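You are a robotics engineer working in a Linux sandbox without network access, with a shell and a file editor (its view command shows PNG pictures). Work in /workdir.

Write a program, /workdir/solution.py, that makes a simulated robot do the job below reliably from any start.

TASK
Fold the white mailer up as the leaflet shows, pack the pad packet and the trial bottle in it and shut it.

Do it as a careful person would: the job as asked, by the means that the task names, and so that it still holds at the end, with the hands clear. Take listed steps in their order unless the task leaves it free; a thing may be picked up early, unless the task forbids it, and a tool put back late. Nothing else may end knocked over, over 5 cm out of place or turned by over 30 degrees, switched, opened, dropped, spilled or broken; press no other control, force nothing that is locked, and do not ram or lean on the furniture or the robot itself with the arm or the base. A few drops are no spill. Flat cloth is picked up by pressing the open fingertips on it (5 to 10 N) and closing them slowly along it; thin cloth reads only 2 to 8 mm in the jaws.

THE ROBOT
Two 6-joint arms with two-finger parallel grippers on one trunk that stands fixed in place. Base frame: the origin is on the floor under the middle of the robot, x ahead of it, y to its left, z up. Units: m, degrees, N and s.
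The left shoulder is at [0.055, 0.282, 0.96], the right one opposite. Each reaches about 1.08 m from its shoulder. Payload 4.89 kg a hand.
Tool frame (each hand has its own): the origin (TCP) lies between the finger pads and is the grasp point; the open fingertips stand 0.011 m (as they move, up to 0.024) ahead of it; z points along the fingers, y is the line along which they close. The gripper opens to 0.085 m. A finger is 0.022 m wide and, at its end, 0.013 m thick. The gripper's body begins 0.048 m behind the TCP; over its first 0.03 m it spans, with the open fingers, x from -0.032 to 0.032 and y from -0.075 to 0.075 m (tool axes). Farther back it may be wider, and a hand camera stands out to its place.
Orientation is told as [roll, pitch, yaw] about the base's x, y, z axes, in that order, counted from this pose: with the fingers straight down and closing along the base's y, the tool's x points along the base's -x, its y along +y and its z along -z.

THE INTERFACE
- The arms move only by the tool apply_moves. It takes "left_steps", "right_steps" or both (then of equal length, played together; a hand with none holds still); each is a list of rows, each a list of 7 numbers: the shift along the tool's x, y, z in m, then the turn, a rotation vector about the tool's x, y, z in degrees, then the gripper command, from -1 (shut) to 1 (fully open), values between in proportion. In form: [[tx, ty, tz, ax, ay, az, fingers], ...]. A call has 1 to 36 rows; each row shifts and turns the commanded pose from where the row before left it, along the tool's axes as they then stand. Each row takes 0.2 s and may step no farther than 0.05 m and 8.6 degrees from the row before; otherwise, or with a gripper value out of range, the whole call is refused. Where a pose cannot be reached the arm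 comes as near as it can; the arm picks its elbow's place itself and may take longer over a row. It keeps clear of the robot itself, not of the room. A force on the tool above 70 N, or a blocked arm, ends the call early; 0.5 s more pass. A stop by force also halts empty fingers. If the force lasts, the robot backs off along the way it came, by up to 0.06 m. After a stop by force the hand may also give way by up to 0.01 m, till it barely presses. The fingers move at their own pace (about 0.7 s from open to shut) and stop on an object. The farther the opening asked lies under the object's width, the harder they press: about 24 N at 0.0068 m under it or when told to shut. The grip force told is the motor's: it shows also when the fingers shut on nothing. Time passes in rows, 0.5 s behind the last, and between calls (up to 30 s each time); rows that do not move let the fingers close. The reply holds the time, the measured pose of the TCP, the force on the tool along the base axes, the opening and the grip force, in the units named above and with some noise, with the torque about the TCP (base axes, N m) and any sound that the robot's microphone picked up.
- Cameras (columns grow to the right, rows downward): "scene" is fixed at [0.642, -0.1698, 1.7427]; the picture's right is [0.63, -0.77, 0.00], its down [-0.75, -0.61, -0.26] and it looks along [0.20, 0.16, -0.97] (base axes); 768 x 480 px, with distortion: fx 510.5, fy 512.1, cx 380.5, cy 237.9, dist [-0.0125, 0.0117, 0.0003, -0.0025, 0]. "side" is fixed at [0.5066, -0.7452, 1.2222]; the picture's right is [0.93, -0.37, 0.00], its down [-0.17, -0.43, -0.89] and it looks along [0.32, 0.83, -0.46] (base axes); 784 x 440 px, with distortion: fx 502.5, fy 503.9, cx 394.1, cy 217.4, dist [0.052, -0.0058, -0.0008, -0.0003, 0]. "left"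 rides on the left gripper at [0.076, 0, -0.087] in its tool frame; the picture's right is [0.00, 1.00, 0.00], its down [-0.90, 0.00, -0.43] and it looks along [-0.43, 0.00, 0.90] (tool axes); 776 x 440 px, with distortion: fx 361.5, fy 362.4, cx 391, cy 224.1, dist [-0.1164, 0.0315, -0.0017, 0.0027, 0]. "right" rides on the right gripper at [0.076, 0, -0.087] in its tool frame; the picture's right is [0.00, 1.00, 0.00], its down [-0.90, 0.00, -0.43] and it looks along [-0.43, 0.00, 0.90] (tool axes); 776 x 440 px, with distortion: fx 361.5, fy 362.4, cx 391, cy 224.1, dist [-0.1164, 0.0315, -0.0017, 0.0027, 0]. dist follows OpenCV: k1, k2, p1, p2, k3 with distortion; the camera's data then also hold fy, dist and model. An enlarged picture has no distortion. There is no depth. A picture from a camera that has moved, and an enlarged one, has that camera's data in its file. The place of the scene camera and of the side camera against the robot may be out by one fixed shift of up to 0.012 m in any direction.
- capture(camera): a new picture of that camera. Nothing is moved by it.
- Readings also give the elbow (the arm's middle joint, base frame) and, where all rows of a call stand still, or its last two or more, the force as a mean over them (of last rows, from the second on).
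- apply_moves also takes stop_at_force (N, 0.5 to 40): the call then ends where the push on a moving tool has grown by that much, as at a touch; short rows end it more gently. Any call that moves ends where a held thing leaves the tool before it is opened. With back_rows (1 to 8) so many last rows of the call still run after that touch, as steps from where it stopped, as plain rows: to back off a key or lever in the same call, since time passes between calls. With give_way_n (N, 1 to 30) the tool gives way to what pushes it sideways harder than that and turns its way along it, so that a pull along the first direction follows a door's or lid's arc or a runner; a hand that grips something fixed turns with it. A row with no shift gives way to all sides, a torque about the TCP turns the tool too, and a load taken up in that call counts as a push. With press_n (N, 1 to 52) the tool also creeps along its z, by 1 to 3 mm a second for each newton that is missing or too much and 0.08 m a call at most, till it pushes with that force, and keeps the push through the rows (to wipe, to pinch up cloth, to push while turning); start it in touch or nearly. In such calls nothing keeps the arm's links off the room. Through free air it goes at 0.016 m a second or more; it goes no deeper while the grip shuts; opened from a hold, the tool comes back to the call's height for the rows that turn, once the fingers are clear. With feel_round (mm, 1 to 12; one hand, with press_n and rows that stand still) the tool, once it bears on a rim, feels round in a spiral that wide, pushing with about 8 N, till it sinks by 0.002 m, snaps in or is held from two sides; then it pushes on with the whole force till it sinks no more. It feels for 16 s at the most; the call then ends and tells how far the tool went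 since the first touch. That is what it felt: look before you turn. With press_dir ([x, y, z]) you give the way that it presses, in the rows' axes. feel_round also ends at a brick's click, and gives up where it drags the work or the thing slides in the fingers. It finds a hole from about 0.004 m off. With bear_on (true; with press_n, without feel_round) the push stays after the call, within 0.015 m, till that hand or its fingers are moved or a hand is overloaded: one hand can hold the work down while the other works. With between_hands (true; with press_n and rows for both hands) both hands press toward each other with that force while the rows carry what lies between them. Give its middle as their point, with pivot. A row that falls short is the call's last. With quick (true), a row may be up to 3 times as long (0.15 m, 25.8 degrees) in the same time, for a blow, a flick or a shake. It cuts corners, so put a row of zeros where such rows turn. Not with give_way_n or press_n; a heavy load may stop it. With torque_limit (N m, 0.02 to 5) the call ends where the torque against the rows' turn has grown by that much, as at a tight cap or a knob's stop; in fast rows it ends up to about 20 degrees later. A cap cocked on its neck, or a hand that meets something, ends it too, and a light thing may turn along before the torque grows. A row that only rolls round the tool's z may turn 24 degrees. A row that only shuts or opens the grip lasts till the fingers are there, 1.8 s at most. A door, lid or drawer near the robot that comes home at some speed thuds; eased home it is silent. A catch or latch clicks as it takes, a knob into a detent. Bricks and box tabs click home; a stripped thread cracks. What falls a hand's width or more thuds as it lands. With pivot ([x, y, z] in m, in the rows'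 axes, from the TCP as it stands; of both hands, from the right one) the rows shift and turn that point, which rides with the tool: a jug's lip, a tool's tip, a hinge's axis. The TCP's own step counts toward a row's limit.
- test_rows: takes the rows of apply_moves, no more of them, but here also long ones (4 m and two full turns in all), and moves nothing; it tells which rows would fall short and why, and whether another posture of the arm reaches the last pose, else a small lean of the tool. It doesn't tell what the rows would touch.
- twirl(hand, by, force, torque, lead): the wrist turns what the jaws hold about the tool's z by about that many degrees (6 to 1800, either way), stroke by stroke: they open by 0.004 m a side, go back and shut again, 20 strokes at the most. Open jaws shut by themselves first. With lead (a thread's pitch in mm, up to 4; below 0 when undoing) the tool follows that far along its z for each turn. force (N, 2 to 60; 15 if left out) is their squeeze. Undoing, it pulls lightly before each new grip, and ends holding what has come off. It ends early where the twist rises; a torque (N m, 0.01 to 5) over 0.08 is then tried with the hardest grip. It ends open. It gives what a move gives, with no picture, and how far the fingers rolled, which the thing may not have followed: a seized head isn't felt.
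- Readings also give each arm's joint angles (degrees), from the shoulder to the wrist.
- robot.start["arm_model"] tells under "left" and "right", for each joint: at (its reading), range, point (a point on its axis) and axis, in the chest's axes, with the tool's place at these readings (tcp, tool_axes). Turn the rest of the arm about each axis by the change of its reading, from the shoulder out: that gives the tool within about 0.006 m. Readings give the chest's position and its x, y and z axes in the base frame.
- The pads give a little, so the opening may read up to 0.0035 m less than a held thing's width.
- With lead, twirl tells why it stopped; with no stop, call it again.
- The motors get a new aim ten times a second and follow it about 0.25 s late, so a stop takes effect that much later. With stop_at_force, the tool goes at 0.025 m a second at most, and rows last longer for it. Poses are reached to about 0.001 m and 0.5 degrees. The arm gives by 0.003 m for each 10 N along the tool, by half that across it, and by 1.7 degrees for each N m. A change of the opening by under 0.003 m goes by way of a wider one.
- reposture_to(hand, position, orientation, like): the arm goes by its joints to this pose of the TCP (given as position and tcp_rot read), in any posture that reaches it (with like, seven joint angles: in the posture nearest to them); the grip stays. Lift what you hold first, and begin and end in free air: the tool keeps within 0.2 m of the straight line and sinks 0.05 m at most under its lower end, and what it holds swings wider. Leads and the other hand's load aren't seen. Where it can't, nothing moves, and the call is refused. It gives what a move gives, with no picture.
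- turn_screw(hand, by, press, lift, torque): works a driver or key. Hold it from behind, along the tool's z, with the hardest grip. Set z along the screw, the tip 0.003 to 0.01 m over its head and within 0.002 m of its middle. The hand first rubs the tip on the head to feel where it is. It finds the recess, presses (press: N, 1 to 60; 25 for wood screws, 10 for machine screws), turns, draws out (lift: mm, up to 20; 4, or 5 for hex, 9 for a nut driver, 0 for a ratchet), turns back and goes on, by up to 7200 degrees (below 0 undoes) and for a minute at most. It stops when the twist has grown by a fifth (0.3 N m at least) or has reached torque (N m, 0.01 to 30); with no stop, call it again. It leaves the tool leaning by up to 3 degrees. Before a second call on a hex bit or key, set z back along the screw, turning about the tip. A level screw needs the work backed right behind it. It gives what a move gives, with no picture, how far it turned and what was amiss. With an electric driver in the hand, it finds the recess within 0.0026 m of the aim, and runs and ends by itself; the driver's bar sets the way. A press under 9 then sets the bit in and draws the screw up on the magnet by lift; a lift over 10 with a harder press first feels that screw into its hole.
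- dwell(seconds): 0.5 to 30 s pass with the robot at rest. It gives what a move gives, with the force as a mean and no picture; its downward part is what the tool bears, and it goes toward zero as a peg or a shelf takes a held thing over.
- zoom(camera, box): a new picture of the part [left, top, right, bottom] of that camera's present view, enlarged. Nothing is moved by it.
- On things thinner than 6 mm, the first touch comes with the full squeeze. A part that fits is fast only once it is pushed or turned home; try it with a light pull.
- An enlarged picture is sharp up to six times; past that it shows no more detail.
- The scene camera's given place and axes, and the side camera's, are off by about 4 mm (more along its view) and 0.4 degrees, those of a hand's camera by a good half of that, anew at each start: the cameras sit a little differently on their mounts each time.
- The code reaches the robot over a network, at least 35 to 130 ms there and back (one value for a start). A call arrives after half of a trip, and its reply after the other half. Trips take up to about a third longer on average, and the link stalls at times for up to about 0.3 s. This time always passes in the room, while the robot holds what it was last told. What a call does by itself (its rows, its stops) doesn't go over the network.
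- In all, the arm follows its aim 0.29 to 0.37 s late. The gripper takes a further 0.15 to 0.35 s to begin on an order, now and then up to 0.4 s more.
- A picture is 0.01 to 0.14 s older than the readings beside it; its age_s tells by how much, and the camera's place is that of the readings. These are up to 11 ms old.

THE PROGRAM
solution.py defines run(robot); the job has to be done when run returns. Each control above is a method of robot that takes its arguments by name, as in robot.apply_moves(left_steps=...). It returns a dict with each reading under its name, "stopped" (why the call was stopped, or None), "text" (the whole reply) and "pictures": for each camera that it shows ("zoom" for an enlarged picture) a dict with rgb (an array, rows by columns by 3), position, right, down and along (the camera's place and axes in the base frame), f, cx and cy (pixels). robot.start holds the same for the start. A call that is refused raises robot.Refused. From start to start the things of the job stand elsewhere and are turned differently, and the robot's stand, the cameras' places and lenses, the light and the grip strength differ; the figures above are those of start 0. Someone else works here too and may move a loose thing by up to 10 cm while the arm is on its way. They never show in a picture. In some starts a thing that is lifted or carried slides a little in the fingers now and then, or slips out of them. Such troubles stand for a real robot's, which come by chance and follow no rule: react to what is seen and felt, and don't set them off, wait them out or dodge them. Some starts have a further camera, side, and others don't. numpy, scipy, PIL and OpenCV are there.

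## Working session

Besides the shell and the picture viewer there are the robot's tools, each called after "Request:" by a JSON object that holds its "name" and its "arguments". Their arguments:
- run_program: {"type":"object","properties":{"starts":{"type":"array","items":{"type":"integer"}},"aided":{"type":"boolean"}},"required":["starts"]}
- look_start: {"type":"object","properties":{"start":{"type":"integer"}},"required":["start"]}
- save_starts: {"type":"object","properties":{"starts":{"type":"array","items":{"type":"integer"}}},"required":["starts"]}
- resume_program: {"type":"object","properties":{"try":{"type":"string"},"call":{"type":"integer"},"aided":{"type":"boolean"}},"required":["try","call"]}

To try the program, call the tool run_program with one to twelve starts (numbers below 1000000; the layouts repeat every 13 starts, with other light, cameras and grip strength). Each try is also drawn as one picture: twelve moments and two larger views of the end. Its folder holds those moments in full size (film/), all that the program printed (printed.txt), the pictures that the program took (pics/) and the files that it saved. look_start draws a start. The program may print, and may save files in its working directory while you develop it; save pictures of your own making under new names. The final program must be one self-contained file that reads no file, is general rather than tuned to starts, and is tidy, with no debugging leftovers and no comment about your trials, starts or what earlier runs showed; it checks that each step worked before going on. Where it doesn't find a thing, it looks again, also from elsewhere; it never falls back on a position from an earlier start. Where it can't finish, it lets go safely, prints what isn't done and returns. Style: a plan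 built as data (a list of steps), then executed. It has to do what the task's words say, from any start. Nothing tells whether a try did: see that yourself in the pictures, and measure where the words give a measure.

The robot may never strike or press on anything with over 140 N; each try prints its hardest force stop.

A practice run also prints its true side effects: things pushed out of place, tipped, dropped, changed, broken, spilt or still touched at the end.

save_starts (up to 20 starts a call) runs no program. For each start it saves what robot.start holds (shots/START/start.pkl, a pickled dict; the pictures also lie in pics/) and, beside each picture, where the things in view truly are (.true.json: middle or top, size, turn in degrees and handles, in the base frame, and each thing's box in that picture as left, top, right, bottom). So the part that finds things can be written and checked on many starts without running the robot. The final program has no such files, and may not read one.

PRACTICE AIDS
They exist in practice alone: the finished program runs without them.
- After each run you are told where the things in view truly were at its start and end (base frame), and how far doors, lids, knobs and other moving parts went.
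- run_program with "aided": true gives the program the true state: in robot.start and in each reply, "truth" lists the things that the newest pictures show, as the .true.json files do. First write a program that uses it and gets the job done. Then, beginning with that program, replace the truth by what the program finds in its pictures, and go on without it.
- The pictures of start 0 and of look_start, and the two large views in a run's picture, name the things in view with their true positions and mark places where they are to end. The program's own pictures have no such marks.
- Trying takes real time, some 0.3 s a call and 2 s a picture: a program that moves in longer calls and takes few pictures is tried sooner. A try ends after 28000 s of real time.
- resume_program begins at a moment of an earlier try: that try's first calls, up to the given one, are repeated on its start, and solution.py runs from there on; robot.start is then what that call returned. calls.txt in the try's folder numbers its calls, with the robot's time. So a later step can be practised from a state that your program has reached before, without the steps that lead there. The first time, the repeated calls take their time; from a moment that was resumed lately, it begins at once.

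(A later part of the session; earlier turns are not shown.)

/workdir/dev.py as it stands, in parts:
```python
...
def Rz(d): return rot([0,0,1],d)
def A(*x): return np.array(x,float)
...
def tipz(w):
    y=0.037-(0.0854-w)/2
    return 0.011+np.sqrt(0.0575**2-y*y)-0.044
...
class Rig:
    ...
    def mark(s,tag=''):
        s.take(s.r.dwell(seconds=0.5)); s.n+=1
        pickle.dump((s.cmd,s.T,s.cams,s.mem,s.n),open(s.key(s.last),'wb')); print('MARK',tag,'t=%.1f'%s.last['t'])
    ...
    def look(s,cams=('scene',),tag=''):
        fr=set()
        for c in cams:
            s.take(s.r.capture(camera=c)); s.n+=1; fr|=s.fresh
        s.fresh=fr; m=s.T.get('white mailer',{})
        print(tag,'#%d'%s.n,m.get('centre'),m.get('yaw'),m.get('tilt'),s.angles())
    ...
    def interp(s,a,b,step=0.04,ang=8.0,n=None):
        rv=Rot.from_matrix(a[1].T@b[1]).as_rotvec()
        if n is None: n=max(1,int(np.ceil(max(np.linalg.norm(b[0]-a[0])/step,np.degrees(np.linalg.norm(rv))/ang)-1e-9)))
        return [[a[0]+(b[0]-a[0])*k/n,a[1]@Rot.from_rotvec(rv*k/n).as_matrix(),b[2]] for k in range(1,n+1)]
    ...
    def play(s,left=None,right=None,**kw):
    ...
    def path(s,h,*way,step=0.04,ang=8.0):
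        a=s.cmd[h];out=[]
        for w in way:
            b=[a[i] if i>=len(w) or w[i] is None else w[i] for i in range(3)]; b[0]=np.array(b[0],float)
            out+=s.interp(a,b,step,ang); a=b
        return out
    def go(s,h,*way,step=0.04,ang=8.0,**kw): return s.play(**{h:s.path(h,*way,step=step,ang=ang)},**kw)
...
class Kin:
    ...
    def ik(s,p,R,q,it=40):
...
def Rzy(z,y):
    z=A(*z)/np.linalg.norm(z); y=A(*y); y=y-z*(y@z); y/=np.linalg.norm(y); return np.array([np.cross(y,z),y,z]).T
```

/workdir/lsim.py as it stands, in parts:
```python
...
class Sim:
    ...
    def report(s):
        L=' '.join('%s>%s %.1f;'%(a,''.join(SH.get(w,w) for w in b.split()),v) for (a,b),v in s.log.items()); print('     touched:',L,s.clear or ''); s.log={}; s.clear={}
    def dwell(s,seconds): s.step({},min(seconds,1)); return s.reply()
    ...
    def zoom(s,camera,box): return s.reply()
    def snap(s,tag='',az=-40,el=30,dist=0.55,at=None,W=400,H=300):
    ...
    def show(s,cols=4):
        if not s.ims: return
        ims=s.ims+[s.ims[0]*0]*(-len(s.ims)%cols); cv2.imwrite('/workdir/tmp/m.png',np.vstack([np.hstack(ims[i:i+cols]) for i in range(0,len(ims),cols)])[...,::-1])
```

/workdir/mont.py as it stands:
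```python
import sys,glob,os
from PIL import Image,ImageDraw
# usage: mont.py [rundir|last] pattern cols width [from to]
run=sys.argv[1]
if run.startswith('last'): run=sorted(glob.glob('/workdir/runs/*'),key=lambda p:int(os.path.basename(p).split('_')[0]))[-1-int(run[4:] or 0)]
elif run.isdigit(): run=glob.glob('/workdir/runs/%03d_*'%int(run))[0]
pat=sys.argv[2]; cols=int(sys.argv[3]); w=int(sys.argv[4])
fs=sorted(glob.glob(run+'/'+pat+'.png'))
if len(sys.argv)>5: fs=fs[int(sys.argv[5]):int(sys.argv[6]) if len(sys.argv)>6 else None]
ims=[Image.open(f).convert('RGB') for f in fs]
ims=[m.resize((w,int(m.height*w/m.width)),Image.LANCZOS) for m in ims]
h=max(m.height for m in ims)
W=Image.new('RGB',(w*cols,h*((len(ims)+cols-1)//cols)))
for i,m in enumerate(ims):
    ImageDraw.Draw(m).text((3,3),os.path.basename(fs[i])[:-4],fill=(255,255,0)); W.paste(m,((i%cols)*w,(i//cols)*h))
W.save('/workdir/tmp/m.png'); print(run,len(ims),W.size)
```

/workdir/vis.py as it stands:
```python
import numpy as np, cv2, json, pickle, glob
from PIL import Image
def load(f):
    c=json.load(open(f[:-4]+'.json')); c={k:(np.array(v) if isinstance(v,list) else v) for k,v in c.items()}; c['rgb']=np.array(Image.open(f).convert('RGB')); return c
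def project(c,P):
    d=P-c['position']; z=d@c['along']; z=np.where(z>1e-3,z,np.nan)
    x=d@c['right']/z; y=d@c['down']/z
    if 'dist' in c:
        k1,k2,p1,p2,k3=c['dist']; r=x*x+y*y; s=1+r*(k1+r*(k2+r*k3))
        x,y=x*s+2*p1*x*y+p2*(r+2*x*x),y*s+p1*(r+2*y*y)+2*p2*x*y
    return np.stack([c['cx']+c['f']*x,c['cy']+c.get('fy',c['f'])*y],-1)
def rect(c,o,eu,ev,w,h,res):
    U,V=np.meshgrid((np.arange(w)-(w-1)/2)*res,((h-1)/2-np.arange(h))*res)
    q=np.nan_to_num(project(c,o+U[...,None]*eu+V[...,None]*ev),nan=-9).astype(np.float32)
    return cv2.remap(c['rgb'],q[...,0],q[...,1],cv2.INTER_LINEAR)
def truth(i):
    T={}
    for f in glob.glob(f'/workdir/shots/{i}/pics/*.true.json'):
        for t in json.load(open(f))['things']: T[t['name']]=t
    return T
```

View /workdir/start0/pics/000_scene.png

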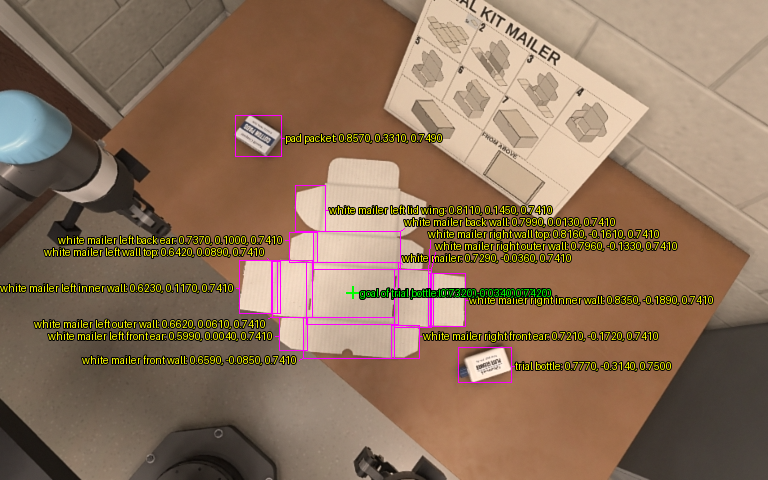

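View /workdir/start0/pics/000_side.png

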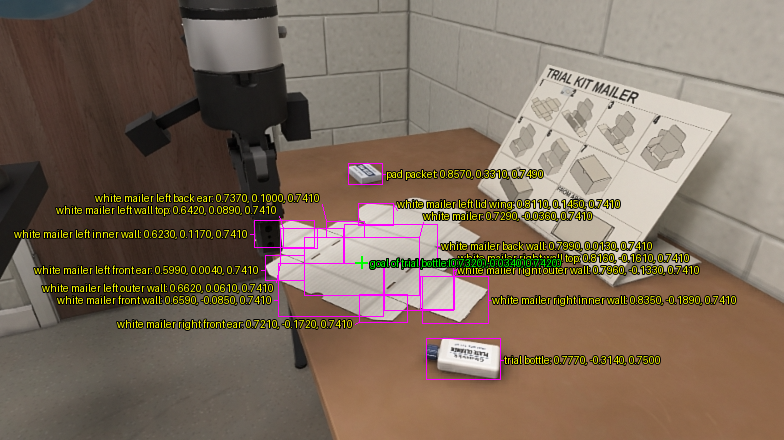

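```bash
cd /workdir
python3 -c "
from vis import *
import pickle
for i in range(13):
    T=truth(i); print(i,[(n[:5],T[n]['centre'][:2],T[n].get('yaw')) for n in('white mailer','pad packet','trial bottle') if n in T])
s=pickle.load(open('shots/0/start.pkl','rb')); print(s['arm_model']['right']['range'],s['arm_model']['right']['at'])
"; cat t1.py
```

```text
0 [('white', [0.729, -0.036], -55.0), ('pad p', [0.857, 0.331], 96.0), ('trial', [0.777, -0.314], 146.0)]
1 [('white', [0.768, -0.103], -130.0), ('pad p', [0.708, 0.136], 163.0), ('trial', [0.752, -0.415], -88.0)]
2 [('white', [0.828, -0.017], 51.0), ('pad p', [0.726, 0.37], -160.0), ('trial', [0.856, -0.351], 33.0)]
3 [('white', [0.757, -0.059], -69.0), ('pad p', [0.81, 0.25], -168.0), ('trial', [0.771, -0.324], -167.0)]
4 [('white', [0.749, 0.106], -92.0), ('pad p', [0.916, 0.352], -1.0), ('trial', [0.661, -0.228], -73.0)]
5 [('white', [0.802, -0.09], 42.0), ('pad p', [0.775, 0.238], -36.0), ('trial', [0.985, -0.239], -35.0)]
6 [('white', [0.787, 0.079], -67.0), ('pad p', [0.725, 0.424], 166.0), ('trial', [0.794, -0.194], -30.0)]
7 [('white', [0.73, -0.014], -75.0), ('pad p', [0.825, 0.251], -54.0), ('trial', [0.737, -0.279], 171.0)]
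8 [('white', [0.748, -0.065], -50.0), ('pad p', [0.857, 0.282], 23.0), ('trial', [0.779, -0.39], -33.0)]
9 [('white', [0.786, -0.057], -117.0), ('pad p', [0.783, 0.223], -80.0), ('trial', [0.825, -0.472], 46.0)]
10 [('white', [0.854, -0.095], 80.0), ('pad p', [0.965, 0.397], 86.0), ('trial', [0.8, -0.43], 179.0)]
11 [('white', [0.741, 0.019], -62.0), ('pad p', [0.691, 0.314], 68.0), ('trial', [0.739, -0.337], -176.0)]
12 [('white', [0.801, -0.044], -2.0), ('pad p', [0.707, 0.445], 67.0), ('trial', [0.753, -0.217], -82.0)]
[[-170.0, 170.0], [-95.0, 112.0], [0.0, 0.0], [2.0, 164.0], [-66.0, 273.0], [-170.0, 170.0], [-175.0, 175.0]] [-0.56, 4.09, 0.0, 109.73, 113.82, 90.0, -0.56]
from lsim import *
s=Sim(); t=time.time(); s.step({},1); print(time.time()-t); t=time.time(); s.snap(); print(time.time()-t)
k=s.kin['right']
for edge in(0.59,0.70):
  for az in(0,20,40,60):
    for el in(-10,-20,-30):
        q=k.at.copy(); R0_=k.R; a,e=np.radians([az,el]); z=A(np.cos(e)*np.cos(a),np.cos(e)*np.sin(a),-np.sin(e)); R=Rzy(z,np.cross([0,0,1],z)); p=A(edge-0.02,-0.04,0.73)-0.024*z
        g=Rig(s)
        for pp,RR,_ in g.interp([k.p,k.R,0],[p,R,0]): q,err=k.ik(pp,RR,q)
        print(edge,az,el,np.round(q),round(err,4),np.round(k.fk(q)[2][3],2))
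s.show(1)
```

```bash
cd /workdir && cat > ex.py <<'E'
from dev import *
cs=lambda d:np.cos(np.radians(d))
sn=lambda d:np.sin(np.radians(d))
SG={'left':-1,'right':1}
def span(a,b,d=8): return np.linspace(a,b,int(np.ceil(abs(b-a)/d))+1)
class Fr:
    def __init__(s,o,M): s.o=o; s.M=M
    def W(s,*p): return s.o+s.M@A(*p)/1000
    def L(s,p): return s.M.T@(np.array(p)-s.o)*1000
    def P(s,tip,z=(0,0,-1),x=(0,-1,0),w=0,off=(0,0,0)):
        "pose with fingertip point (+off in tool axes, mm) at tip; x = camera side; w mm"
        z=A(*z)/np.linalg.norm(z); R=s.M@Rzy(z,np.cross(z,x)); w=w/1000
        return [s.W(*tip)-R@(A(0,0,tipz(w))+A(*off)/1000),R,w]
def up(p,d): return [p[0]+A(0,0,d/1000),p[1],p[2]]
def back(p,d): return [p[0]-p[1][:,2]*d/1000,p[1],p[2]]
def wid(p,w): return [p[0],p[1],w/1000]
def both(g,L,R,**kw):
    k={x:kw.pop(x) for x in('step','ang') if x in kw}
    return g.play(left=g.path('left',*L,**k),right=g.path('right',*R,**k),**kw)
def see(g,tag,cam='side',at=(0,0,40),half=0.16,**kw):
    if getattr(g.r,'local',0):
        g.look(tag=tag); g.r.report(); g.r.snap(tag,**kw)
    else:
        F=g.mem['F']; zoom(g,cam if cam in g.cams else 'scene',F.W(*at),half,tag)
    print('      F',*[np.round(g.mem['F'].M.T@g.F(h),1) for h in SG],'w',g.last['left_width'],g.last['right_width'])
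def frame(g):
    g.mem['F']=F=Fr(*g.frame()); return F
def pull(g,edge,v_edge=-40):
    F=frame(g); T=Fr(A(edge-v_edge/1000,F.o[1],0.74),Rz(-90))
    st=[F.P((s*175,75,0),x=(s,0,0),off=(0,0,0)) for s in(-1,1)]
    en=[T.P((s*175,50.4+6.5,0),x=(s,0,0)) for s in(-1,1)]
    both(g,[up(st[0],80),up(st[0],4)],[up(st[1],80),up(st[1],4)])
    both(g,[up(st[0],-0.8)],[up(st[1],-0.8)],step=0.003); g.st('left'); g.st('right')
    both(g,[up(en[0],-0.8)],[up(en[1],-0.8)],step=0.012)
    both(g,[up(T.P((-175,65,0),x=(-1,0,0)),8),up(en[0],150)],[up(T.P((175,65,0),x=(1,0,0)),8),up(en[1],150)])
    g.mem['F']=T
def wallgrip(F,h,th,el,w=0,u=50,r=30):
    "pinch on the front wall: base rolled by th about the back hinge, tool at elevation el"
    H=A(SG[h]*u,53.5-107*cs(th),0.75+107*sn(th)); d=A(0,-cs(el),sn(el))
    p=F.P(H+r*d,-d,(SG[h],0,0),0); p[2]=w/1000; return p
def roll(g,top=146):
    F=frame(g)
    p=wallgrip(F,'right',0,20,56); q=[p[0]+F.M@A(0,-0.06,0),p[1],p[2]]
    hold=F.P((-62,205,0),(0.2,0,-1),(-1,0,0))
    both(g,[up(hold,60)],[up(q,100),q])
    g.go('right',p,step=0.02); g.go('right',wid(p,0)); see(g,'pinched',az=-20)
    g.go('left',up(hold,5),up(hold,-1.5),step=0.02)
    el=lambda th:min(90,20+th*0.75)
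    g.go('right',*[wallgrip(F,'right',t,el(t)) for t in span(0,90,6)]); see(g,'90',az=-10,at=(0,80,60))
    g.go('right',*[wallgrip(F,'right',t,el(t)) for t in span(90,135,6)]); see(g,'135',az=-10,at=(0,80,60))
    g.go('right',*[wallgrip(F,'right',t,el(t)) for t in span(135,top,2)]); see(g,'top',az=-10,at=(0,80,60))
    g.r.dwell(seconds=10)
    g.go('right',*[wallgrip(F,'right',t,90) for t in span(top,85,6)])
    g.go('left',up(hold,30),F.P((-260,205,80),(0.2,0,-1),(-1,0,0)))
    g.go('right',*[wallgrip(F,'right',t,90) for t in span(85,0,6)]); see(g,'down',az=-10)
E
cat > t2.py <<'E'
from lsim import *
from ex import *
s=Sim(edge=0.618,pose=(0.749,0.0,-92)); g=Rig(s)
try:
    pull(g,0.618); see(g,'pulled')
    roll(g)
finally: s.show(3)
E
sed -i 's/def snap(s,tag=.., *az=-40,el=30,dist=0.55,at=None,W=400,H=300)/def snap(s,tag="",az=-40,el=30,dist=0.55,at=None,W=400,H=300)/' lsim.py
python3 - <<'E'
import re
s=open('/workdir/ex.py').read()
s=s.replace("g.r.snap(tag,**kw)","g.r.snap(tag,at=tuple(A(*at)/1000+A(0,0,0.03)),**kw)")
open('/workdir/ex.py','w').write(s)
E
time python3 t2.py
```

```text
 left t 4.2 p [0.8301 0.1723 0.7638] err [0.  0.  0.4] rot [np.float64(0.0), np.float64(0.0), np.float64(-92.0)] F [np.float64(-0.0), np.float64(-0.0), np.float64(1.4)] w -0.006
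 right t 4.2 p [ 0.8178 -0.1775  0.7638] err [-0.   0.   0.4] rot [np.float64(0.0), np.float64(0.0), np.float64(88.0)] F [np.float64(0.0), np.float64(-0.0), np.float64(1.4)] w -0.006
pulled #5 [0.6607, 0.0002, 0.7409] -90.0 0 Fw=-2
     touched: R:pada>table 8.7; R:padb>table 10.4; L:pada>table 11.6; L:padb>table 8.7; L:padb>Liw 1.9; R:pada>Riw 2.3; 
      F [0. 0. 0.] [0. 0. 0.] w -0.006 -0.006
pinched #9 [0.661, -0.0005, 0.7408] -89.7 0 Fw=20
     touched: R:pada>Fw 8.7; R:padb>Fw 6.0; 
      F [0. 0. 0.] [0.  0.2 0.4] w -0.006 0.0014
90 #12 [0.7141, 0.0001, 0.7946] -89.9 90 Bw=89 Fw=-2
     touched: R:pada>Fw 23.9; R:padb>Fw 23.8; L:pada>lid 4.6; L:padb>lid 5.0; 
      F [ 0.1  0.1 12.7] [-1.8 -0.6  0.5] w -0.0062 0.0014
135 #14 [0.7521, 0.0002, 0.7796] -89.9 135 Bw=134 Fw=-45 lid=1 RBe=-1
     touched: R:pada>Fw 18.9; R:padb>Fw 13.7; L:pada>lid 1.9; L:padb>lid 1.9; 
      F [ 0.3 -0.  12.8] [-1.6  0.1  2.2] w -0.0063 0.0014
top #16 [0.7542, -0.0003, 0.7772] -89.5 138 Bw=137 Fw=-44 lid=1 Rlidwg=1
     touched: R:pada>Fw 34.2; R:padb>Fw 18.3; L:pada>lid 18.7; L:padb>lid 19.3; L:couplerb>Fw 26.6; L:couplerb>Low 1.8; L:couplerb>base 7.5; 
      F [-0.1 11.4 12.3] [ -0.  -19.1  25.9] w -0.0067 0.0025
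down #20 [0.6602, 0.0004, 0.7477] -90.0 7 Bw=75 Fw=82 Liw=-1 Lwt=-1 lid=-4 Riw=-1 Rlidwg=1 Rwt=-1
     touched: L:couplerb>base 3.3; L:couplerb>Fw 23.3; R:pada>Fw 142.9; R:padb>Fw 103.5; L:pada>lid 19.5; L:padb>lid 19.9; 
      F [0. 0. 0.] [ 0.1 -0.4  0.4] w -0.006 0.0014
real	0m34.793s
user	0m33.971s
sys	0m0.296s
```

View /workdir/tmp/m.png

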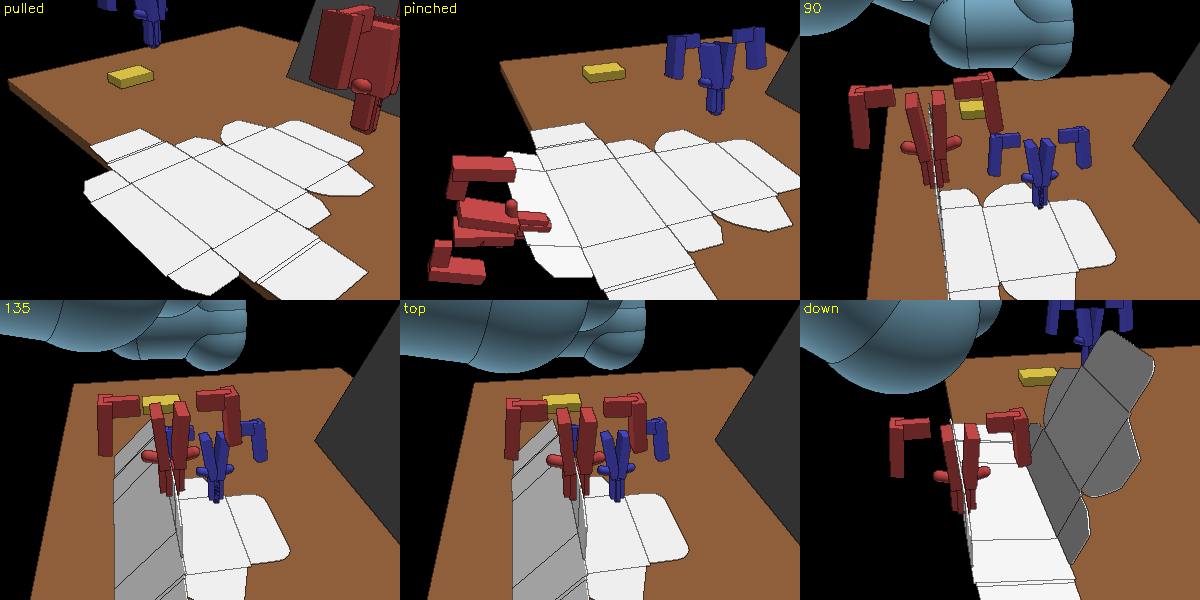

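```bash
cd /workdir && python3 - <<'E'
s=open('ex.py').read()
i=s.index('def roll(')
s=s[:i]+'''def roll(g,top=146):
    F=frame(g)
    p=wallgrip(F,'right',0,20,56); q=[p[0]+F.M@A(0,-0.06,0),p[1],p[2]]
    hold=F.P((-62,195,0),(0.2,0,-1),(-1,0,0))
    both(g,[up(hold,60)],[up(q,100),q])
    g.go('right',p,step=0.02); g.go('right',wid(p,0)); see(g,'pinched',az=-20)
    g.go('left',up(hold,5),up(hold,-2),step=0.02)
    el=lambda th:min(90,20+th*0.75)
    g.go('right',*[wallgrip(F,'right',t,el(t)) for t in span(0,60,6)]); see(g,'60',az=-10,at=(0,80,60))
    g.go('right',*[wallgrip(F,'right',t,el(t)) for t in span(60,110,6)]); see(g,'110',az=-10,at=(0,80,60))
    g.go('left',up(hold,30),F.P((-280,195,80),(0.2,0,-1),(-1,0,0)))
    g.go('right',*[wallgrip(F,'right',t,el(t)) for t in span(110,135,6)]); see(g,'135',az=-10,at=(0,80,60))
    g.go('right',*[wallgrip(F,'right',t,el(t)) for t in span(135,top,2)]); see(g,'top',az=-10,at=(0,80,60))
    g.r.dwell(seconds=10)
    g.go('right',*[wallgrip(F,'right',t,np.interp(t,[0,70,120],[90,50,90])) for t in span(top,70,6)]); see(g,'70',az=-10,at=(0,80,60))
    g.go('right',*[wallgrip(F,'right',t,np.interp(t,[0,70,120],[90,50,90])) for t in span(70,0,6)]); see(g,'down',az=-10)
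'''
open('ex.py','w').write(s)
E
cat > solution.py <<'E'
import sys; sys.path.insert(0,'/workdir')
from ex import *
def run(robot):
    g=Rig(robot)
    pull(g,0.618); see(g,'pulled'); g.mark('pulled')
    roll(g); g.mark('rolled')
E
time python3 t2.py | cut -c1-220
```

```text
 left t 4.2 p [0.8301 0.1723 0.7638] err [0.  0.  0.4] rot [np.float64(0.0), np.float64(0.0), np.float64(-92.0)] F [np.float64(-0.0), np.float64(-0.0), np.float64(1.4)] w -0.006
 right t 4.2 p [ 0.8178 -0.1775  0.7638] err [-0.   0.   0.4] rot [np.float64(0.0), np.float64(0.0), np.float64(88.0)] F [np.float64(0.0), np.float64(-0.0), np.float64(1.4)] w -0.006
pulled #5 [0.6607, 0.0002, 0.7409] -90.0 0 Fw=-2
     touched: R:pada>table 8.7; R:padb>table 10.4; L:pada>table 11.6; L:padb>table 8.7; L:padb>Liw 1.9; R:pada>Riw 2.3; 
      F [0. 0. 0.] [0. 0. 0.] w -0.006 -0.006
pinched #9 [0.661, -0.0005, 0.7408] -89.7 0 Fw=20
     touched: R:pada>Fw 8.7; R:padb>Fw 6.0; 
      F [0. 0. 0.] [0.  0.2 0.4] w -0.006 0.0014
60 #12 [0.6872, -0.0001, 0.7878] -89.8 59 Bw=59 Fw=6 Liw=-1 Low=-1 Lwt=-1 lid=1 Riw=-1 Rlidwg=1 Row=-1 Rwt=-1
     touched: R:pada>Fw 38.1; R:padb>Fw 37.2; L:pada>lid 4.1; L:padb>lid 4.2; 
      F [ 0.1  0.1 14.4] [-1.6 -1.   0.9] w -0.0062 0.0013
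110 #14 [0.7323, 0.0003, 0.7929] -89.9 110 Bw=108 Fw=-20 Low=1 lid=1 Row=1
     touched: R:pada>Fw 169.2; R:padb>Fw 168.9; L:pada>lid 3.6; L:padb>lid 3.6; 
      F [ 0.3 -0.1 14.4] [-2.  -0.5  0.6] w -0.0062 0.0012
135 #17 [0.7525, -0.0, 0.7805] -89.9 134 Bw=133 Fw=-44 LBe=-1 lid=1
     touched: R:pada>Fw 8.0; R:padb>Fw 8.9; 
      F [0. 0. 0.] [ 0.1 -0.   1.9] w -0.006 0.0014
top #19 [0.7598, -0.0, 0.7761] -90.0 146 Bw=141 Fw=-57 LBe=-2 lid=5 RBe=-1
     touched: R:pada>Fw 8.7; R:padb>Fw 8.9; 
      F [0. 0. 0.] [0.5 3.6 9.9] w -0.006 0.0014
70 #21 [0.6914, -0.0001, 0.7923] -90.0 73 Bw=74 Fw=-23 Low=1 lid=-1 Row=-1
     touched: R:pada>Fw 11.2; R:padb>Fw 11.3; 
      F [0. 0. 0.] [-0.4 -0.2  0.7] w -0.006 0.0013
down #23 [0.6607, -0.0001, 0.7422] -90.0 1 Bw=77 Fw=88 lid=-4
     touched: R:pada>Fw 10.4; R:padb>Fw 10.7; 
      F [0. 0. 0.] [-0.  -0.4  0.3] w -0.006 0.0014
real	0m29.030s
user	0m28.951s
sys	0m0.179s
```

Request:
{"name": "run_program", "arguments": {"starts": [4], "aided": true}}

```text
start 4: the program crashed; ended at 10 s after 6 calls; force stops 0; side effects: none; picture: runs/013_start4/film.png
truly, at the start (base frame, m): white mailer middle [0.749, 0.106, 0.741], turned -92.0 degrees; pad packet middle [0.916, 0.352, 0.749], turned -1.0 degrees; white mailer inside top [0.753, 0.106, 0.742], turned -92.0 degrees; trial bottle middle [0.661, -0.228, 0.75], turned -73.0 degrees; white mailer right front ear middle [0.662, 0.002, 0.741], turned to -0.0 degrees (shut 90.0, open 0.0); white mailer right inner wall middle [0.743, -0.08, 0.741], turned to 0.0 degrees (shut 90.0, open 0.0); white mailer right wall top middle [0.744, -0.046, 0.741], turned to 0.0 degrees (shut 90.0, open 0.0); white mailer right outer wall middle [0.745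, -0.012, 0.741], turned to -0.0 degrees (shut 90.0, open 0.0); white mailer front wall middle [0.664, 0.109, 0.741], turned to 0.0 degrees (shut 90.0, open 0.0); white mailer right back ear middle [0.829, -0.003, 0.741], turned to 0.0 degrees (shut 90.0, open 0.0)
truly, at the end (base frame, m): white mailer middle [0.663, 0.106, 0.741], turned -87.0 degrees; pad packet middle [0.916, 0.352, 0.749], turned -1.0 degrees; white mailer inside top [0.667, 0.106, 0.742], turned -87.0 degrees; trial bottle middle [0.661, -0.228, 0.75], turned -73.0 degrees; white mailer right inner wall middle [0.672, -0.08, 0.741], turned to 0.3 degrees (shut 90.0, open 0.0); white mailer right wall top middle [0.671, -0.047, 0.741], turned to -0.3 degrees (shut 90.0, open 0.0); white mailer left inner wall middle [0.653, 0.291, 0.741], turned to 0.2 degrees (shut 90.0, open 0.0); white mailer left wall top middle [0.655, 0.258, 0.741], turned to -0.1 degrees (shut 90.0, open 0.0); white mailer left back ear middle [0.741, 0.217, 0.741], turned to 0.0 degrees (shut 90.0, open 0.0); white mailer right outer wall middle [0.669, -0.012, 0.741], turned to 0.0 degrees (shut 90.0, open 0.0); white mailer right back ear middle [0.752, 0.003, 0.741], turned to 0.0 degrees (shut 90.0, open 0.0); white mailer left outer wall middle [0.657, 0.223, 0.741], turned to 0.0 degrees (shut 90.0, open 0.0); white mailer left lid wing middle [0.828, 0.216, 0.741], turned to 0.0 degrees (shut 90.0, open 0.0); white mailer right front ear middle [0.585, -0.006, 0.741], turned to 0.0 degrees (shut 90.0, open 0.0); white mailer right lid wing middle [0.839, 0.013, 0.741], turned to 0.0 degrees (shut 90.0, open 0.0); white mailer left front ear middle [0.574, 0.208, 0.741], turned to -0.0 degrees (shut 90.0, open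 0.0)
truly, parts that move: white mailer right front ear turns from 90 (shut) to 0 (open) degrees: -0 at the start, -0 to -0 on the way, 0 at the end; white mailer right inner wall turns from 90 (shut) to 0 (open) degrees: 0 at the start, 0 to 0.3 on the way, 0.3 at the end; white mailer right wall top turns from 90 (shut) to 0 (open) degrees: 0 at the start, -0.3 to 0 on the way, -0.3 at the end; white mailer right outer wall turns from 90 (shut) to 0 (open) degrees: -0 at the start, -0 to -0 on the way, 0 at the end; white mailer front wall turns from 90 (shut) to 0 (open) degrees: 0 at the start, 0 to 0 on the way, 0 at the end; white mailer right back ear turns from 90 (shut) to 0 (open) degrees: 0 at the start, 0 to 0 on the way, 0 at the end; white mailer left back ear turns from 90 (shut) to 0 (open) degrees: 0 at the start, 0 to 0 on the way, 0 at the end; white mailer left inner wall turns from 90 (shut) to 0 (open) degrees: 0 at the start, 0 to 0.2 on the way, 0.2 at the end
 left t 5.6 p [0.8296 0.2779 0.7645] err [-0.5 -0.4  1.1] rot [0.1, -0.1, -91.8] F [0.0, 0.2, -0.2] w 0.0
 right t 5.6 p [ 0.8174 -0.0718  0.764 ] err [-0.4 -0.3  0.6] rot [-0.1, 0.1, 88.1] F [-0.1, -0.7, 0.7] w 0.0
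pulled #5 [0.663, 0.106, 0.741] -87.0 0 
Traceback (most recent call last):
  File "solution.py", line 5, in run
    pull(g,0.618); see(g,'pulled'); g.mark('pulled')
                   ~~~^^^^^^^^^^^^
  File "/workdir/ex.py", line 22, in see
    g.look(tag=tag); g.r.report(); g.r.snap(tag,at=tuple(A(*at)/1000+A(0,0,0.03)),**kw)
                     ~~~~~~~~~~^^
Refused: no such method
```

```bash
cd /workdir && sed -i "s/getattr(g.r,'local',0)/type(g.r).__name__=='Sim'/; s/,-0.8)/,-2.0)/g" ex.py && grep -n -- "-2.0" ex.py
```

```text
33:    both(g,[up(st[0],-2.0)],[up(st[1],-2.0)],step=0.003); g.st('left'); g.st('right')
34:    both(g,[up(en[0],-2.0)],[up(en[1],-2.0)],step=0.012)
51:    g.go('left',up(hold,30),F.P((-280,195,80),(0.2,0,-1),(-1,0,0)))
```

Request:
{"name": "run_program", "arguments": {"starts": [4], "aided": true}}

```text
start 4: the program ran to its end; ended at 50 s after 26 calls; force stops 0; side effects: mailer front is still touched; picture: runs/014_start4/film.png
truly, at the start (base frame, m): white mailer middle [0.749, 0.106, 0.741], turned -92.0 degrees; pad packet middle [0.916, 0.352, 0.749], turned -1.0 degrees; white mailer inside top [0.753, 0.106, 0.742], turned -92.0 degrees; trial bottle middle [0.661, -0.228, 0.75], turned -73.0 degrees; white mailer right front ear middle [0.662, 0.002, 0.741], turned to -0.0 degrees (shut 90.0, open 0.0); white mailer right inner wall middle [0.743, -0.08, 0.741], turned to 0.0 degrees (shut 90.0, open 0.0); white mailer right wall top middle [0.744, -0.046, 0.741], turned to 0.0 degrees (shut 90.0, open 0.0); white mailer right outer wall middle [0.745, -0.012, 0.741], turned to -0.0 degrees (shut 90.0, open 0.0); white mailer front wall middle [0.664, 0.109, 0.741], turned to 0.0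 degrees (shut 90.0, open 0.0); white mailer right back ear middle [0.829, -0.003, 0.741], turned to 0.0 degrees (shut 90.0, open 0.0)
truly, at the end (base frame, m): white mailer middle [0.659, 0.108, 0.741], turned -88.0 degrees; pad packet middle [0.916, 0.352, 0.749], turned -1.0 degrees; white mailer inside top [0.663, 0.108, 0.742], turned -88.0 degrees; trial bottle middle [0.661, -0.228, 0.75], turned -73.0 degrees; white mailer front wall middle [0.605, 0.106, 0.773], turned to 89.8 degrees (shut 90.0, open 0.0); white mailer right front ear middle [0.609, -0.001, 0.771], turned to 0.2 degrees (shut 90.0, open 0.0); white mailer right outer wall middle [0.663, -0.01, 0.741], turned to 0.6 degrees (shut 90.0, open 0.0); white mailer right wall top middle [0.664, -0.044, 0.742], turned to -0.3 degrees (shut 90.0, open 0.0); white mailer back wall middle [0.724, 0.11, 0.771], turned to 67.9 degrees (shut 90.0, open 0.0); white mailer right back ear middle [0.727, 0.003, 0.769], turned to 0.4 degrees (shut 90.0, open 0.0); white mailer right inner wall middle [0.665, -0.078, 0.742], turned to 0.3 degrees (shut 90.0, open 0.0); white mailer left front ear middle [0.602, 0.213, 0.771], turned to 0.2 degrees (shut 90.0, open 0.0); white mailer right lid wing middle [0.76, 0.01, 0.85], turned to 0.4 degrees (shut 90.0, open 0.0); white mailer lid middle [0.756, 0.111, 0.849], turned to -0.1 degrees (shut 90.0, open 0.0); white mailer left outer wall middle [0.655, 0.226, 0.741], turned to 0.5 degrees (shut 90.0, open 0.0); white mailer left back ear middle [0.72, 0.217, 0.769], turned to 0.0 degrees (shut 90.0, open 0.0)
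truly, parts that move: white mailer right front ear turns from 90 (shut) to 0 (open) degrees: -0 at the start, -0 to 0.2 on the way, 0.2 at the end; white mailer right inner wall turns from 90 (shut) to 0 (open) degrees: 0 at the start, 0 to 0.4 on the way, 0.3 at the end; white mailer right wall top turns from 90 (shut) to 0 (open) degrees: 0 at the start, -0.3 to 0 on the way, -0.3 at the end; white mailer right outer wall turns from 90 (shut) to 0 (open) degrees: -0 at the start, -3.8 to 0.7 on the way, 0.6 at the end; white mailer front wall turns from 90 (shut) to 0 (open) degrees: 0 at the start, -60.1 to 89.8 on the way, 89.8 at the end; white mailer right back ear turns from 90 (shut) to 0 (open) degrees: 0 at the start, -2.3 to 0.4 on the way, 0.4 at the end; white mailer left back ear turns from 90 (shut) to 0 (open) degrees: 0 at the start, 0 to 0.1 on the way, 0 at the end; white mailer left inner wall turns from 90 (shut) to 0 (open) degrees: 0 at the start, 0 to 0.1 on the way, 0.1 at the end
 left t 5.6 p [0.8298 0.2777 0.764 ] err [-0.3 -0.6  1.8] rot [0.1, 0.0, -92.1] F [0.1, -0.3, 1.2] w 0.0
 right t 5.6 p [ 0.8181 -0.0718  0.7638] err [ 0.3 -0.3  1.6] rot [-0.3, 0.0, 87.9] F [-0.3, -0.3, 1.9] w 0.0
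pulled z#5 [0.659, 0.106, 0.741] -88.0 0 
      F [ 0.3  0.3 -0.1] [-0.5  0.2 -0.7] w 0.0 0.0
MARK pulled t=11.2
pinched z#10 [0.665, 0.107, 0.741] -88.0 0 Fw=19
      F [ 1.2  0.5 -0.1] [-0.6  0.8  2.9] w 0.0 0.002
60 z#13 [0.689, 0.109, 0.786] -88.0 57 Bw=56 Fw=9 Low=1
      F [-1.1  1.7  9. ] [ 0.1 -3.7  4.2] w 0.0 0.002
110 z#15 [0.734, 0.11, 0.792] -88.0 107 Bw=106 Fw=-16 Low=1 Row=1
      F [-0.8  1.6  8.4] [-0.7  0.8 11. ] w 0.0 0.002
135 z#18 [0.749, 0.111, 0.777] -88.0 137 Bw=138 Fw=-47 Row=-1
      F [-0.8 -0.8 -0.4] [-1.1  1.   2.9] w 0.0 0.002
top z#20 [0.756, 0.111, 0.775] -88.0 149 Bw=144 Fw=-59 lid=5 RBe=-2 Row=-4
      F [ 0.2 -0.1 -0.5] [2.1 2.3 7.8] w 0.0 0.002
70 z#22 [0.692, 0.109, 0.793] -88.0 76 Bw=76 Fw=-27
      F [-0.4  0.2  0.2] [ 1.1 -1.4 10. ] w 0.0 0.002
down z#24 [0.659, 0.108, 0.741] -88.0 0 Bw=68 Fw=90 Row=1
      F [-0.6  0.4 -0.1] [ 1.1 -0.5  9.9] w 0.0 0.002
MARK rolled t=50.2
```

```bash
cd /workdir && python3 mont.py last 'pics/*zoom' 3 520; cat runs/014*/calls.txt | cut -c1-100 | tail -5
```

```text
/workdir/runs/014_start4 8 (1560, 879)
22 45.6 s apply_moves
23 45.7 s zoom
24 49.1 s apply_moves
25 49.1 s zoom
26 50.2 s dwell
```

View /workdir/tmp/m.png

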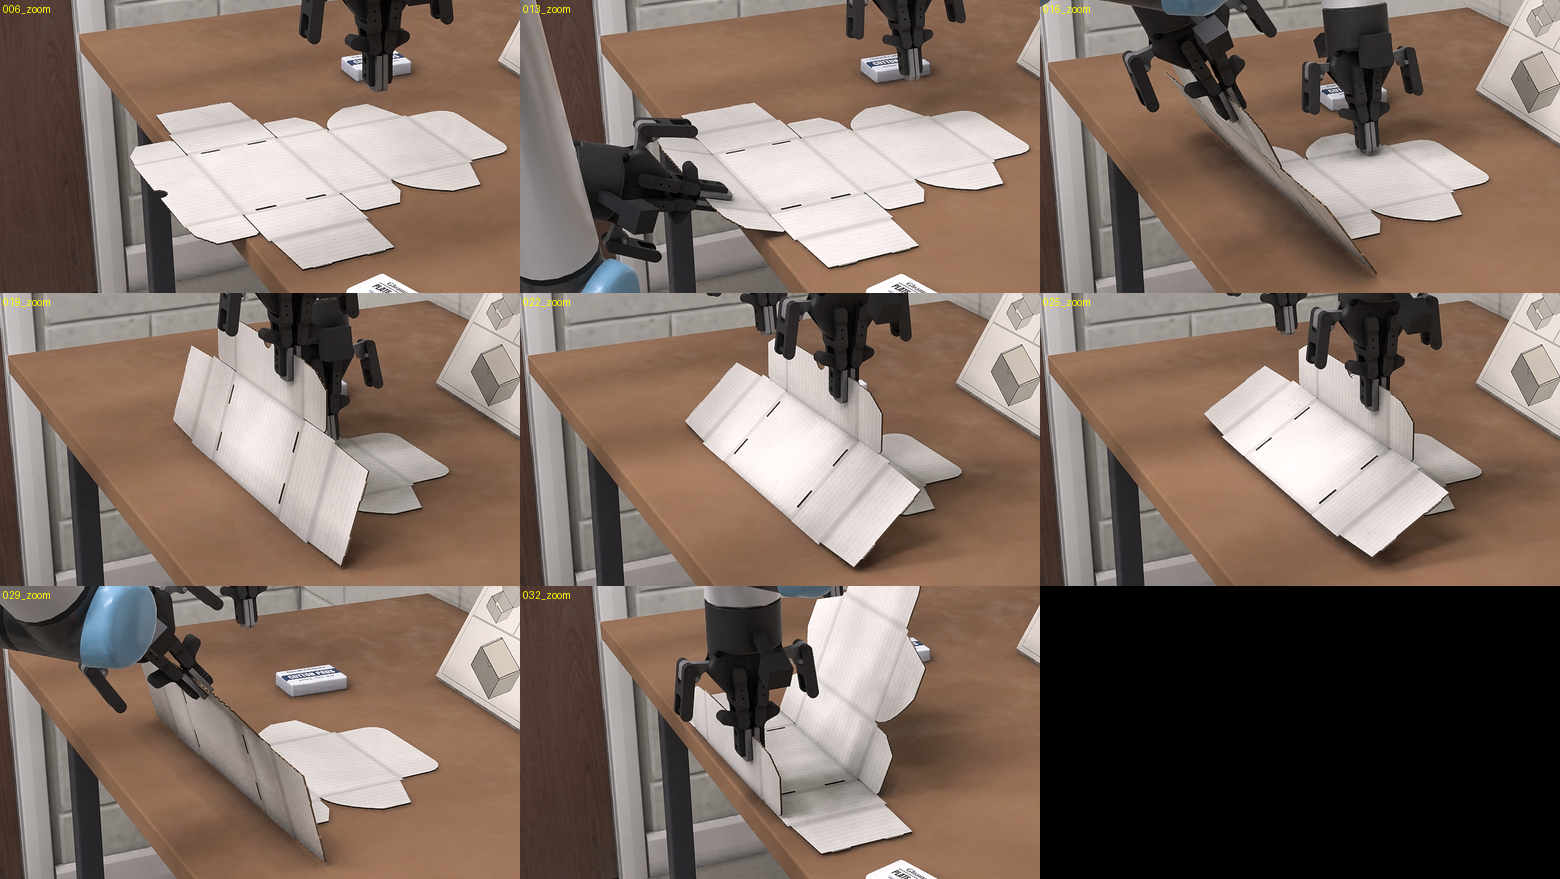

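```bash
cd /workdir
cat > t3.py <<'E'
from lsim import *
from ex import *
s=Sim(); g=Rig(s); k=s.kin['left']
for x0,y0 in((0.66,0.106),(0.66,0),(0.74,0.0)):
  F=Fr(A(x0,y0,0.74),Rz(-90))
  for z in((0.6,-0.6,-0.53),(0.7,-0.45,-0.55),(0.8,-0.4,-0.45),(0.5,-0.4,-0.75),(0,-0.3,-0.95)):
    for x in((0,1,0),(0,0,1),(0,-1,0)):
        p=F.P((-60,85,45),z,x); q=k.at.copy()
        for pp,RR,_ in g.interp([k.p,k.R,0],p): q,err=k.ik(pp,RR,q)
        print(x0,y0,z,x,np.round(q),round(err,4))
E
python3 t3.py
```

```text
0.66 0.106 (0.6, -0.6, -0.53) (0, 1, 0) [ -3.  69.  36.  56.  55. 144.] 0.0
0.66 0.106 (0.6, -0.6, -0.53) (0, 0, 1) [-3. 69. 37. 56. 55. 26.] 0.0
0.66 0.106 (0.6, -0.6, -0.53) (0, -1, 0) [ -3.  69.  36.  56.  55. -36.] 0.0
0.66 0.106 (0.7, -0.45, -0.55) (0, 1, 0) [ -5.  60.  55.  73.  49. 145.] 0.0
0.66 0.106 (0.7, -0.45, -0.55) (0, 0, 1) [-5. 60. 55. 73. 49. 36.] 0.0
0.66 0.106 (0.7, -0.45, -0.55) (0, -1, 0) [ -5.  60.  55.  73.  49. -35.] 0.0001
0.66 0.106 (0.8, -0.4, -0.45) (0, 1, 0) [ -7.  61.  58.  71.  42. 137.] 0.0
0.66 0.106 (0.8, -0.4, -0.45) (0, 0, 1) [-7. 61. 58. 71. 42. 34.] 0.0
0.66 0.106 (0.8, -0.4, -0.45) (0, -1, 0) [ -7.  61.  58.  71.  42. -43.] 0.0001
0.66 0.106 (0.5, -0.4, -0.75) (0, 1, 0) [ -1.  55.  60.  87.  60. 164.] 0.0
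0.66 0.106 (0.5, -0.4, -0.75) (0, 0, 1) [-1. 55. 60. 87. 60. 42.] 0.0
0.66 0.106 (0.5, -0.4, -0.75) (0, -1, 0) [ -1.  55.  60.  87.  60. -16.] 0.0
0.66 0.106 (0, -0.3, -0.95) (0, 1, 0) [  9.  53.  60.  95.  87. 175.] 0.0701
0.66 0.106 (0, -0.3, -0.95) (0, 0, 1) [ 9. 53. 60. 95. 87.  8.] 0.0
0.66 0.106 (0, -0.3, -0.95) (0, -1, 0) [ 9. 53. 60. 95. 87.  8.] 0.0
0.66 0 (0.6, -0.6, -0.53) (0, 1, 0) [  4.  73.  30.  57.  50. 150.] 0.0
0.66 0 (0.6, -0.6, -0.53) (0, 0, 1) [ 4. 73. 30. 57. 50. 32.] 0.0001
0.66 0 (0.6, -0.6, -0.53) (0, -1, 0) [  4.  73.  30.  57.  50. -30.] 0.0
0.66 0 (0.7, -0.45, -0.55) (0, 1, 0) [  3.  62.  52.  78.  44. 153.] 0.0
0.66 0 (0.7, -0.45, -0.55) (0, 0, 1) [ 3. 62. 52. 78. 44. 44.] 0.0
0.66 0 (0.7, -0.45, -0.55) (0, -1, 0) [  3.  62.  52.  78.  44. -27.] 0.0001
0.66 0 (0.8, -0.4, -0.45) (0, 1, 0) [  1.  62.  57.  78.  36. 146.] 0.0
0.66 0 (0.8, -0.4, -0.45) (0, 0, 1) [ 1. 62. 57. 78. 36. 43.] 0.0
0.66 0 (0.8, -0.4, -0.45) (0, -1, 0) [  1.  62.  57.  78.  36. -34.] 0.0001
0.66 0 (0.5, -0.4, -0.75) (0, 1, 0) [  6.  58.  55.  89.  57. 172.] 0.0
0.66 0 (0.5, -0.4, -0.75) (0, 0, 1) [ 6. 58. 55. 89. 57. 50.] 0.0
0.66 0 (0.5, -0.4, -0.75) (0, -1, 0) [ 6. 58. 55. 89. 57. -8.] 0.0
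0.66 0 (0, -0.3, -0.95) (0, 1, 0) [ 16.  59.  48.  90.  85. 175.] 0.1066
0.66 0 (0, -0.3, -0.95) (0, 0, 1) [16. 59. 48. 90. 85. 15.] 0.0001
0.66 0 (0, -0.3, -0.95) (0, -1, 0) [16. 59. 48. 90. 85. 15.] 0.0001
0.74 0.0 (0.6, -0.6, -0.53) (0, 1, 0) [ -3. 112.   2. -66.  36. 150.] 0.7212
0.74 0.0 (0.6, -0.6, -0.53) (0, 0, 1) [ -1. 112.   2. -66.  42.  32.] 0.7152
0.74 0.0 (0.6, -0.6, -0.53) (0, -1, 0) [ -1. 112.   2. -66.  42. -30.] 0.716
0.74 0.0 (0.7, -0.45, -0.55) (0, 1, 0) [  3.  82.  11.  56.  44. 153.] 0.0001
0.74 0.0 (0.7, -0.45, -0.55) (0, 0, 1) [ 3. 82. 12. 56. 44. 43.] 0.0001
0.74 0.0 (0.7, -0.45, -0.55) (0, -1, 0) [  3.  82.  11.  56.  44. -27.] 0.0001
0.74 0.0 (0.8, -0.4, -0.45) (0, 1, 0) [  1.  77.  25.  61.  36. 146.] 0.0
0.74 0.0 (0.8, -0.4, -0.45) (0, 0, 1) [ 1. 77. 25. 62. 36. 43.] 0.0001
0.74 0.0 (0.8, -0.4, -0.45) (0, -1, 0) [  1.  77.  25.  61.  36. -34.] 0.0
0.74 0.0 (0.5, -0.4, -0.75) (0, 1, 0) [  6.  75.  21.  71.  57. 171.] 0.0
0.74 0.0 (0.5, -0.4, -0.75) (0, 0, 1) [ 6. 75. 21. 71. 57. 50.] 0.0
0.74 0.0 (0.5, -0.4, -0.75) (0, -1, 0) [ 6. 75. 21. 71. 57. -9.] 0.0
0.74 0.0 (0, -0.3, -0.95) (0, 1, 0) [ 14.  83.   2.  65.  85. 175.] 0.1043
0.74 0.0 (0, -0.3, -0.95) (0, 0, 1) [15. 84.  2. 64. 86. 14.] 0.0483
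0.74 0.0 (0, -0.3, -0.95) (0, -1, 0) [15. 84.  2. 64. 86. 14.] 0.0483
```

```bash
cd /workdir && cat > solution.py <<'E'
import sys; sys.path.insert(0,'/workdir')
from ex import *
def run(robot):
    g=Rig(robot); F=frame(g)
    p=wid(g.cmd['right'],80)
    g.go('right',p,p); see(g,'released')
    hold=F.P((190,0,0),(-0.2,0,-1),(1,0,0),70)
    g.go('right',up(p,70),up(hold,80),up(hold,4)); g.go('right',up(hold,-4),step=0.004)
    def push(t): 
        c=A(-60,53.5+45*cs(t)+9*sn(t),45*sn(t)-9*cs(t)); return F.P(c,(0.7,-0.45,-0.55),(0,1,0),0,(0,0,-6))
    a=push(50); g.go('left',up(back(a,130),60),back(a,130),a); see(g,'ready')
    for t in(85,95,105,115,125,135,142,146):
        g.go('left',*[push(x) for x in span(50,t,8)]); see(g,'at %d'%t)
        g.go('left',*[push(x) for x in span(t,55,8)]); robot.dwell(seconds=1); see(g,'   free')
    g.go('left',*[push(x) for x in span(50,146,8)]); robot.dwell(seconds=30); see(g,'held')
    g.go('left',*[push(x) for x in span(t,55,8)]); robot.dwell(seconds=1); see(g,'   free')
    robot.dwell(seconds=30); see(g,'   later'); g.mark('x')
E
```

```text
(no output)
```

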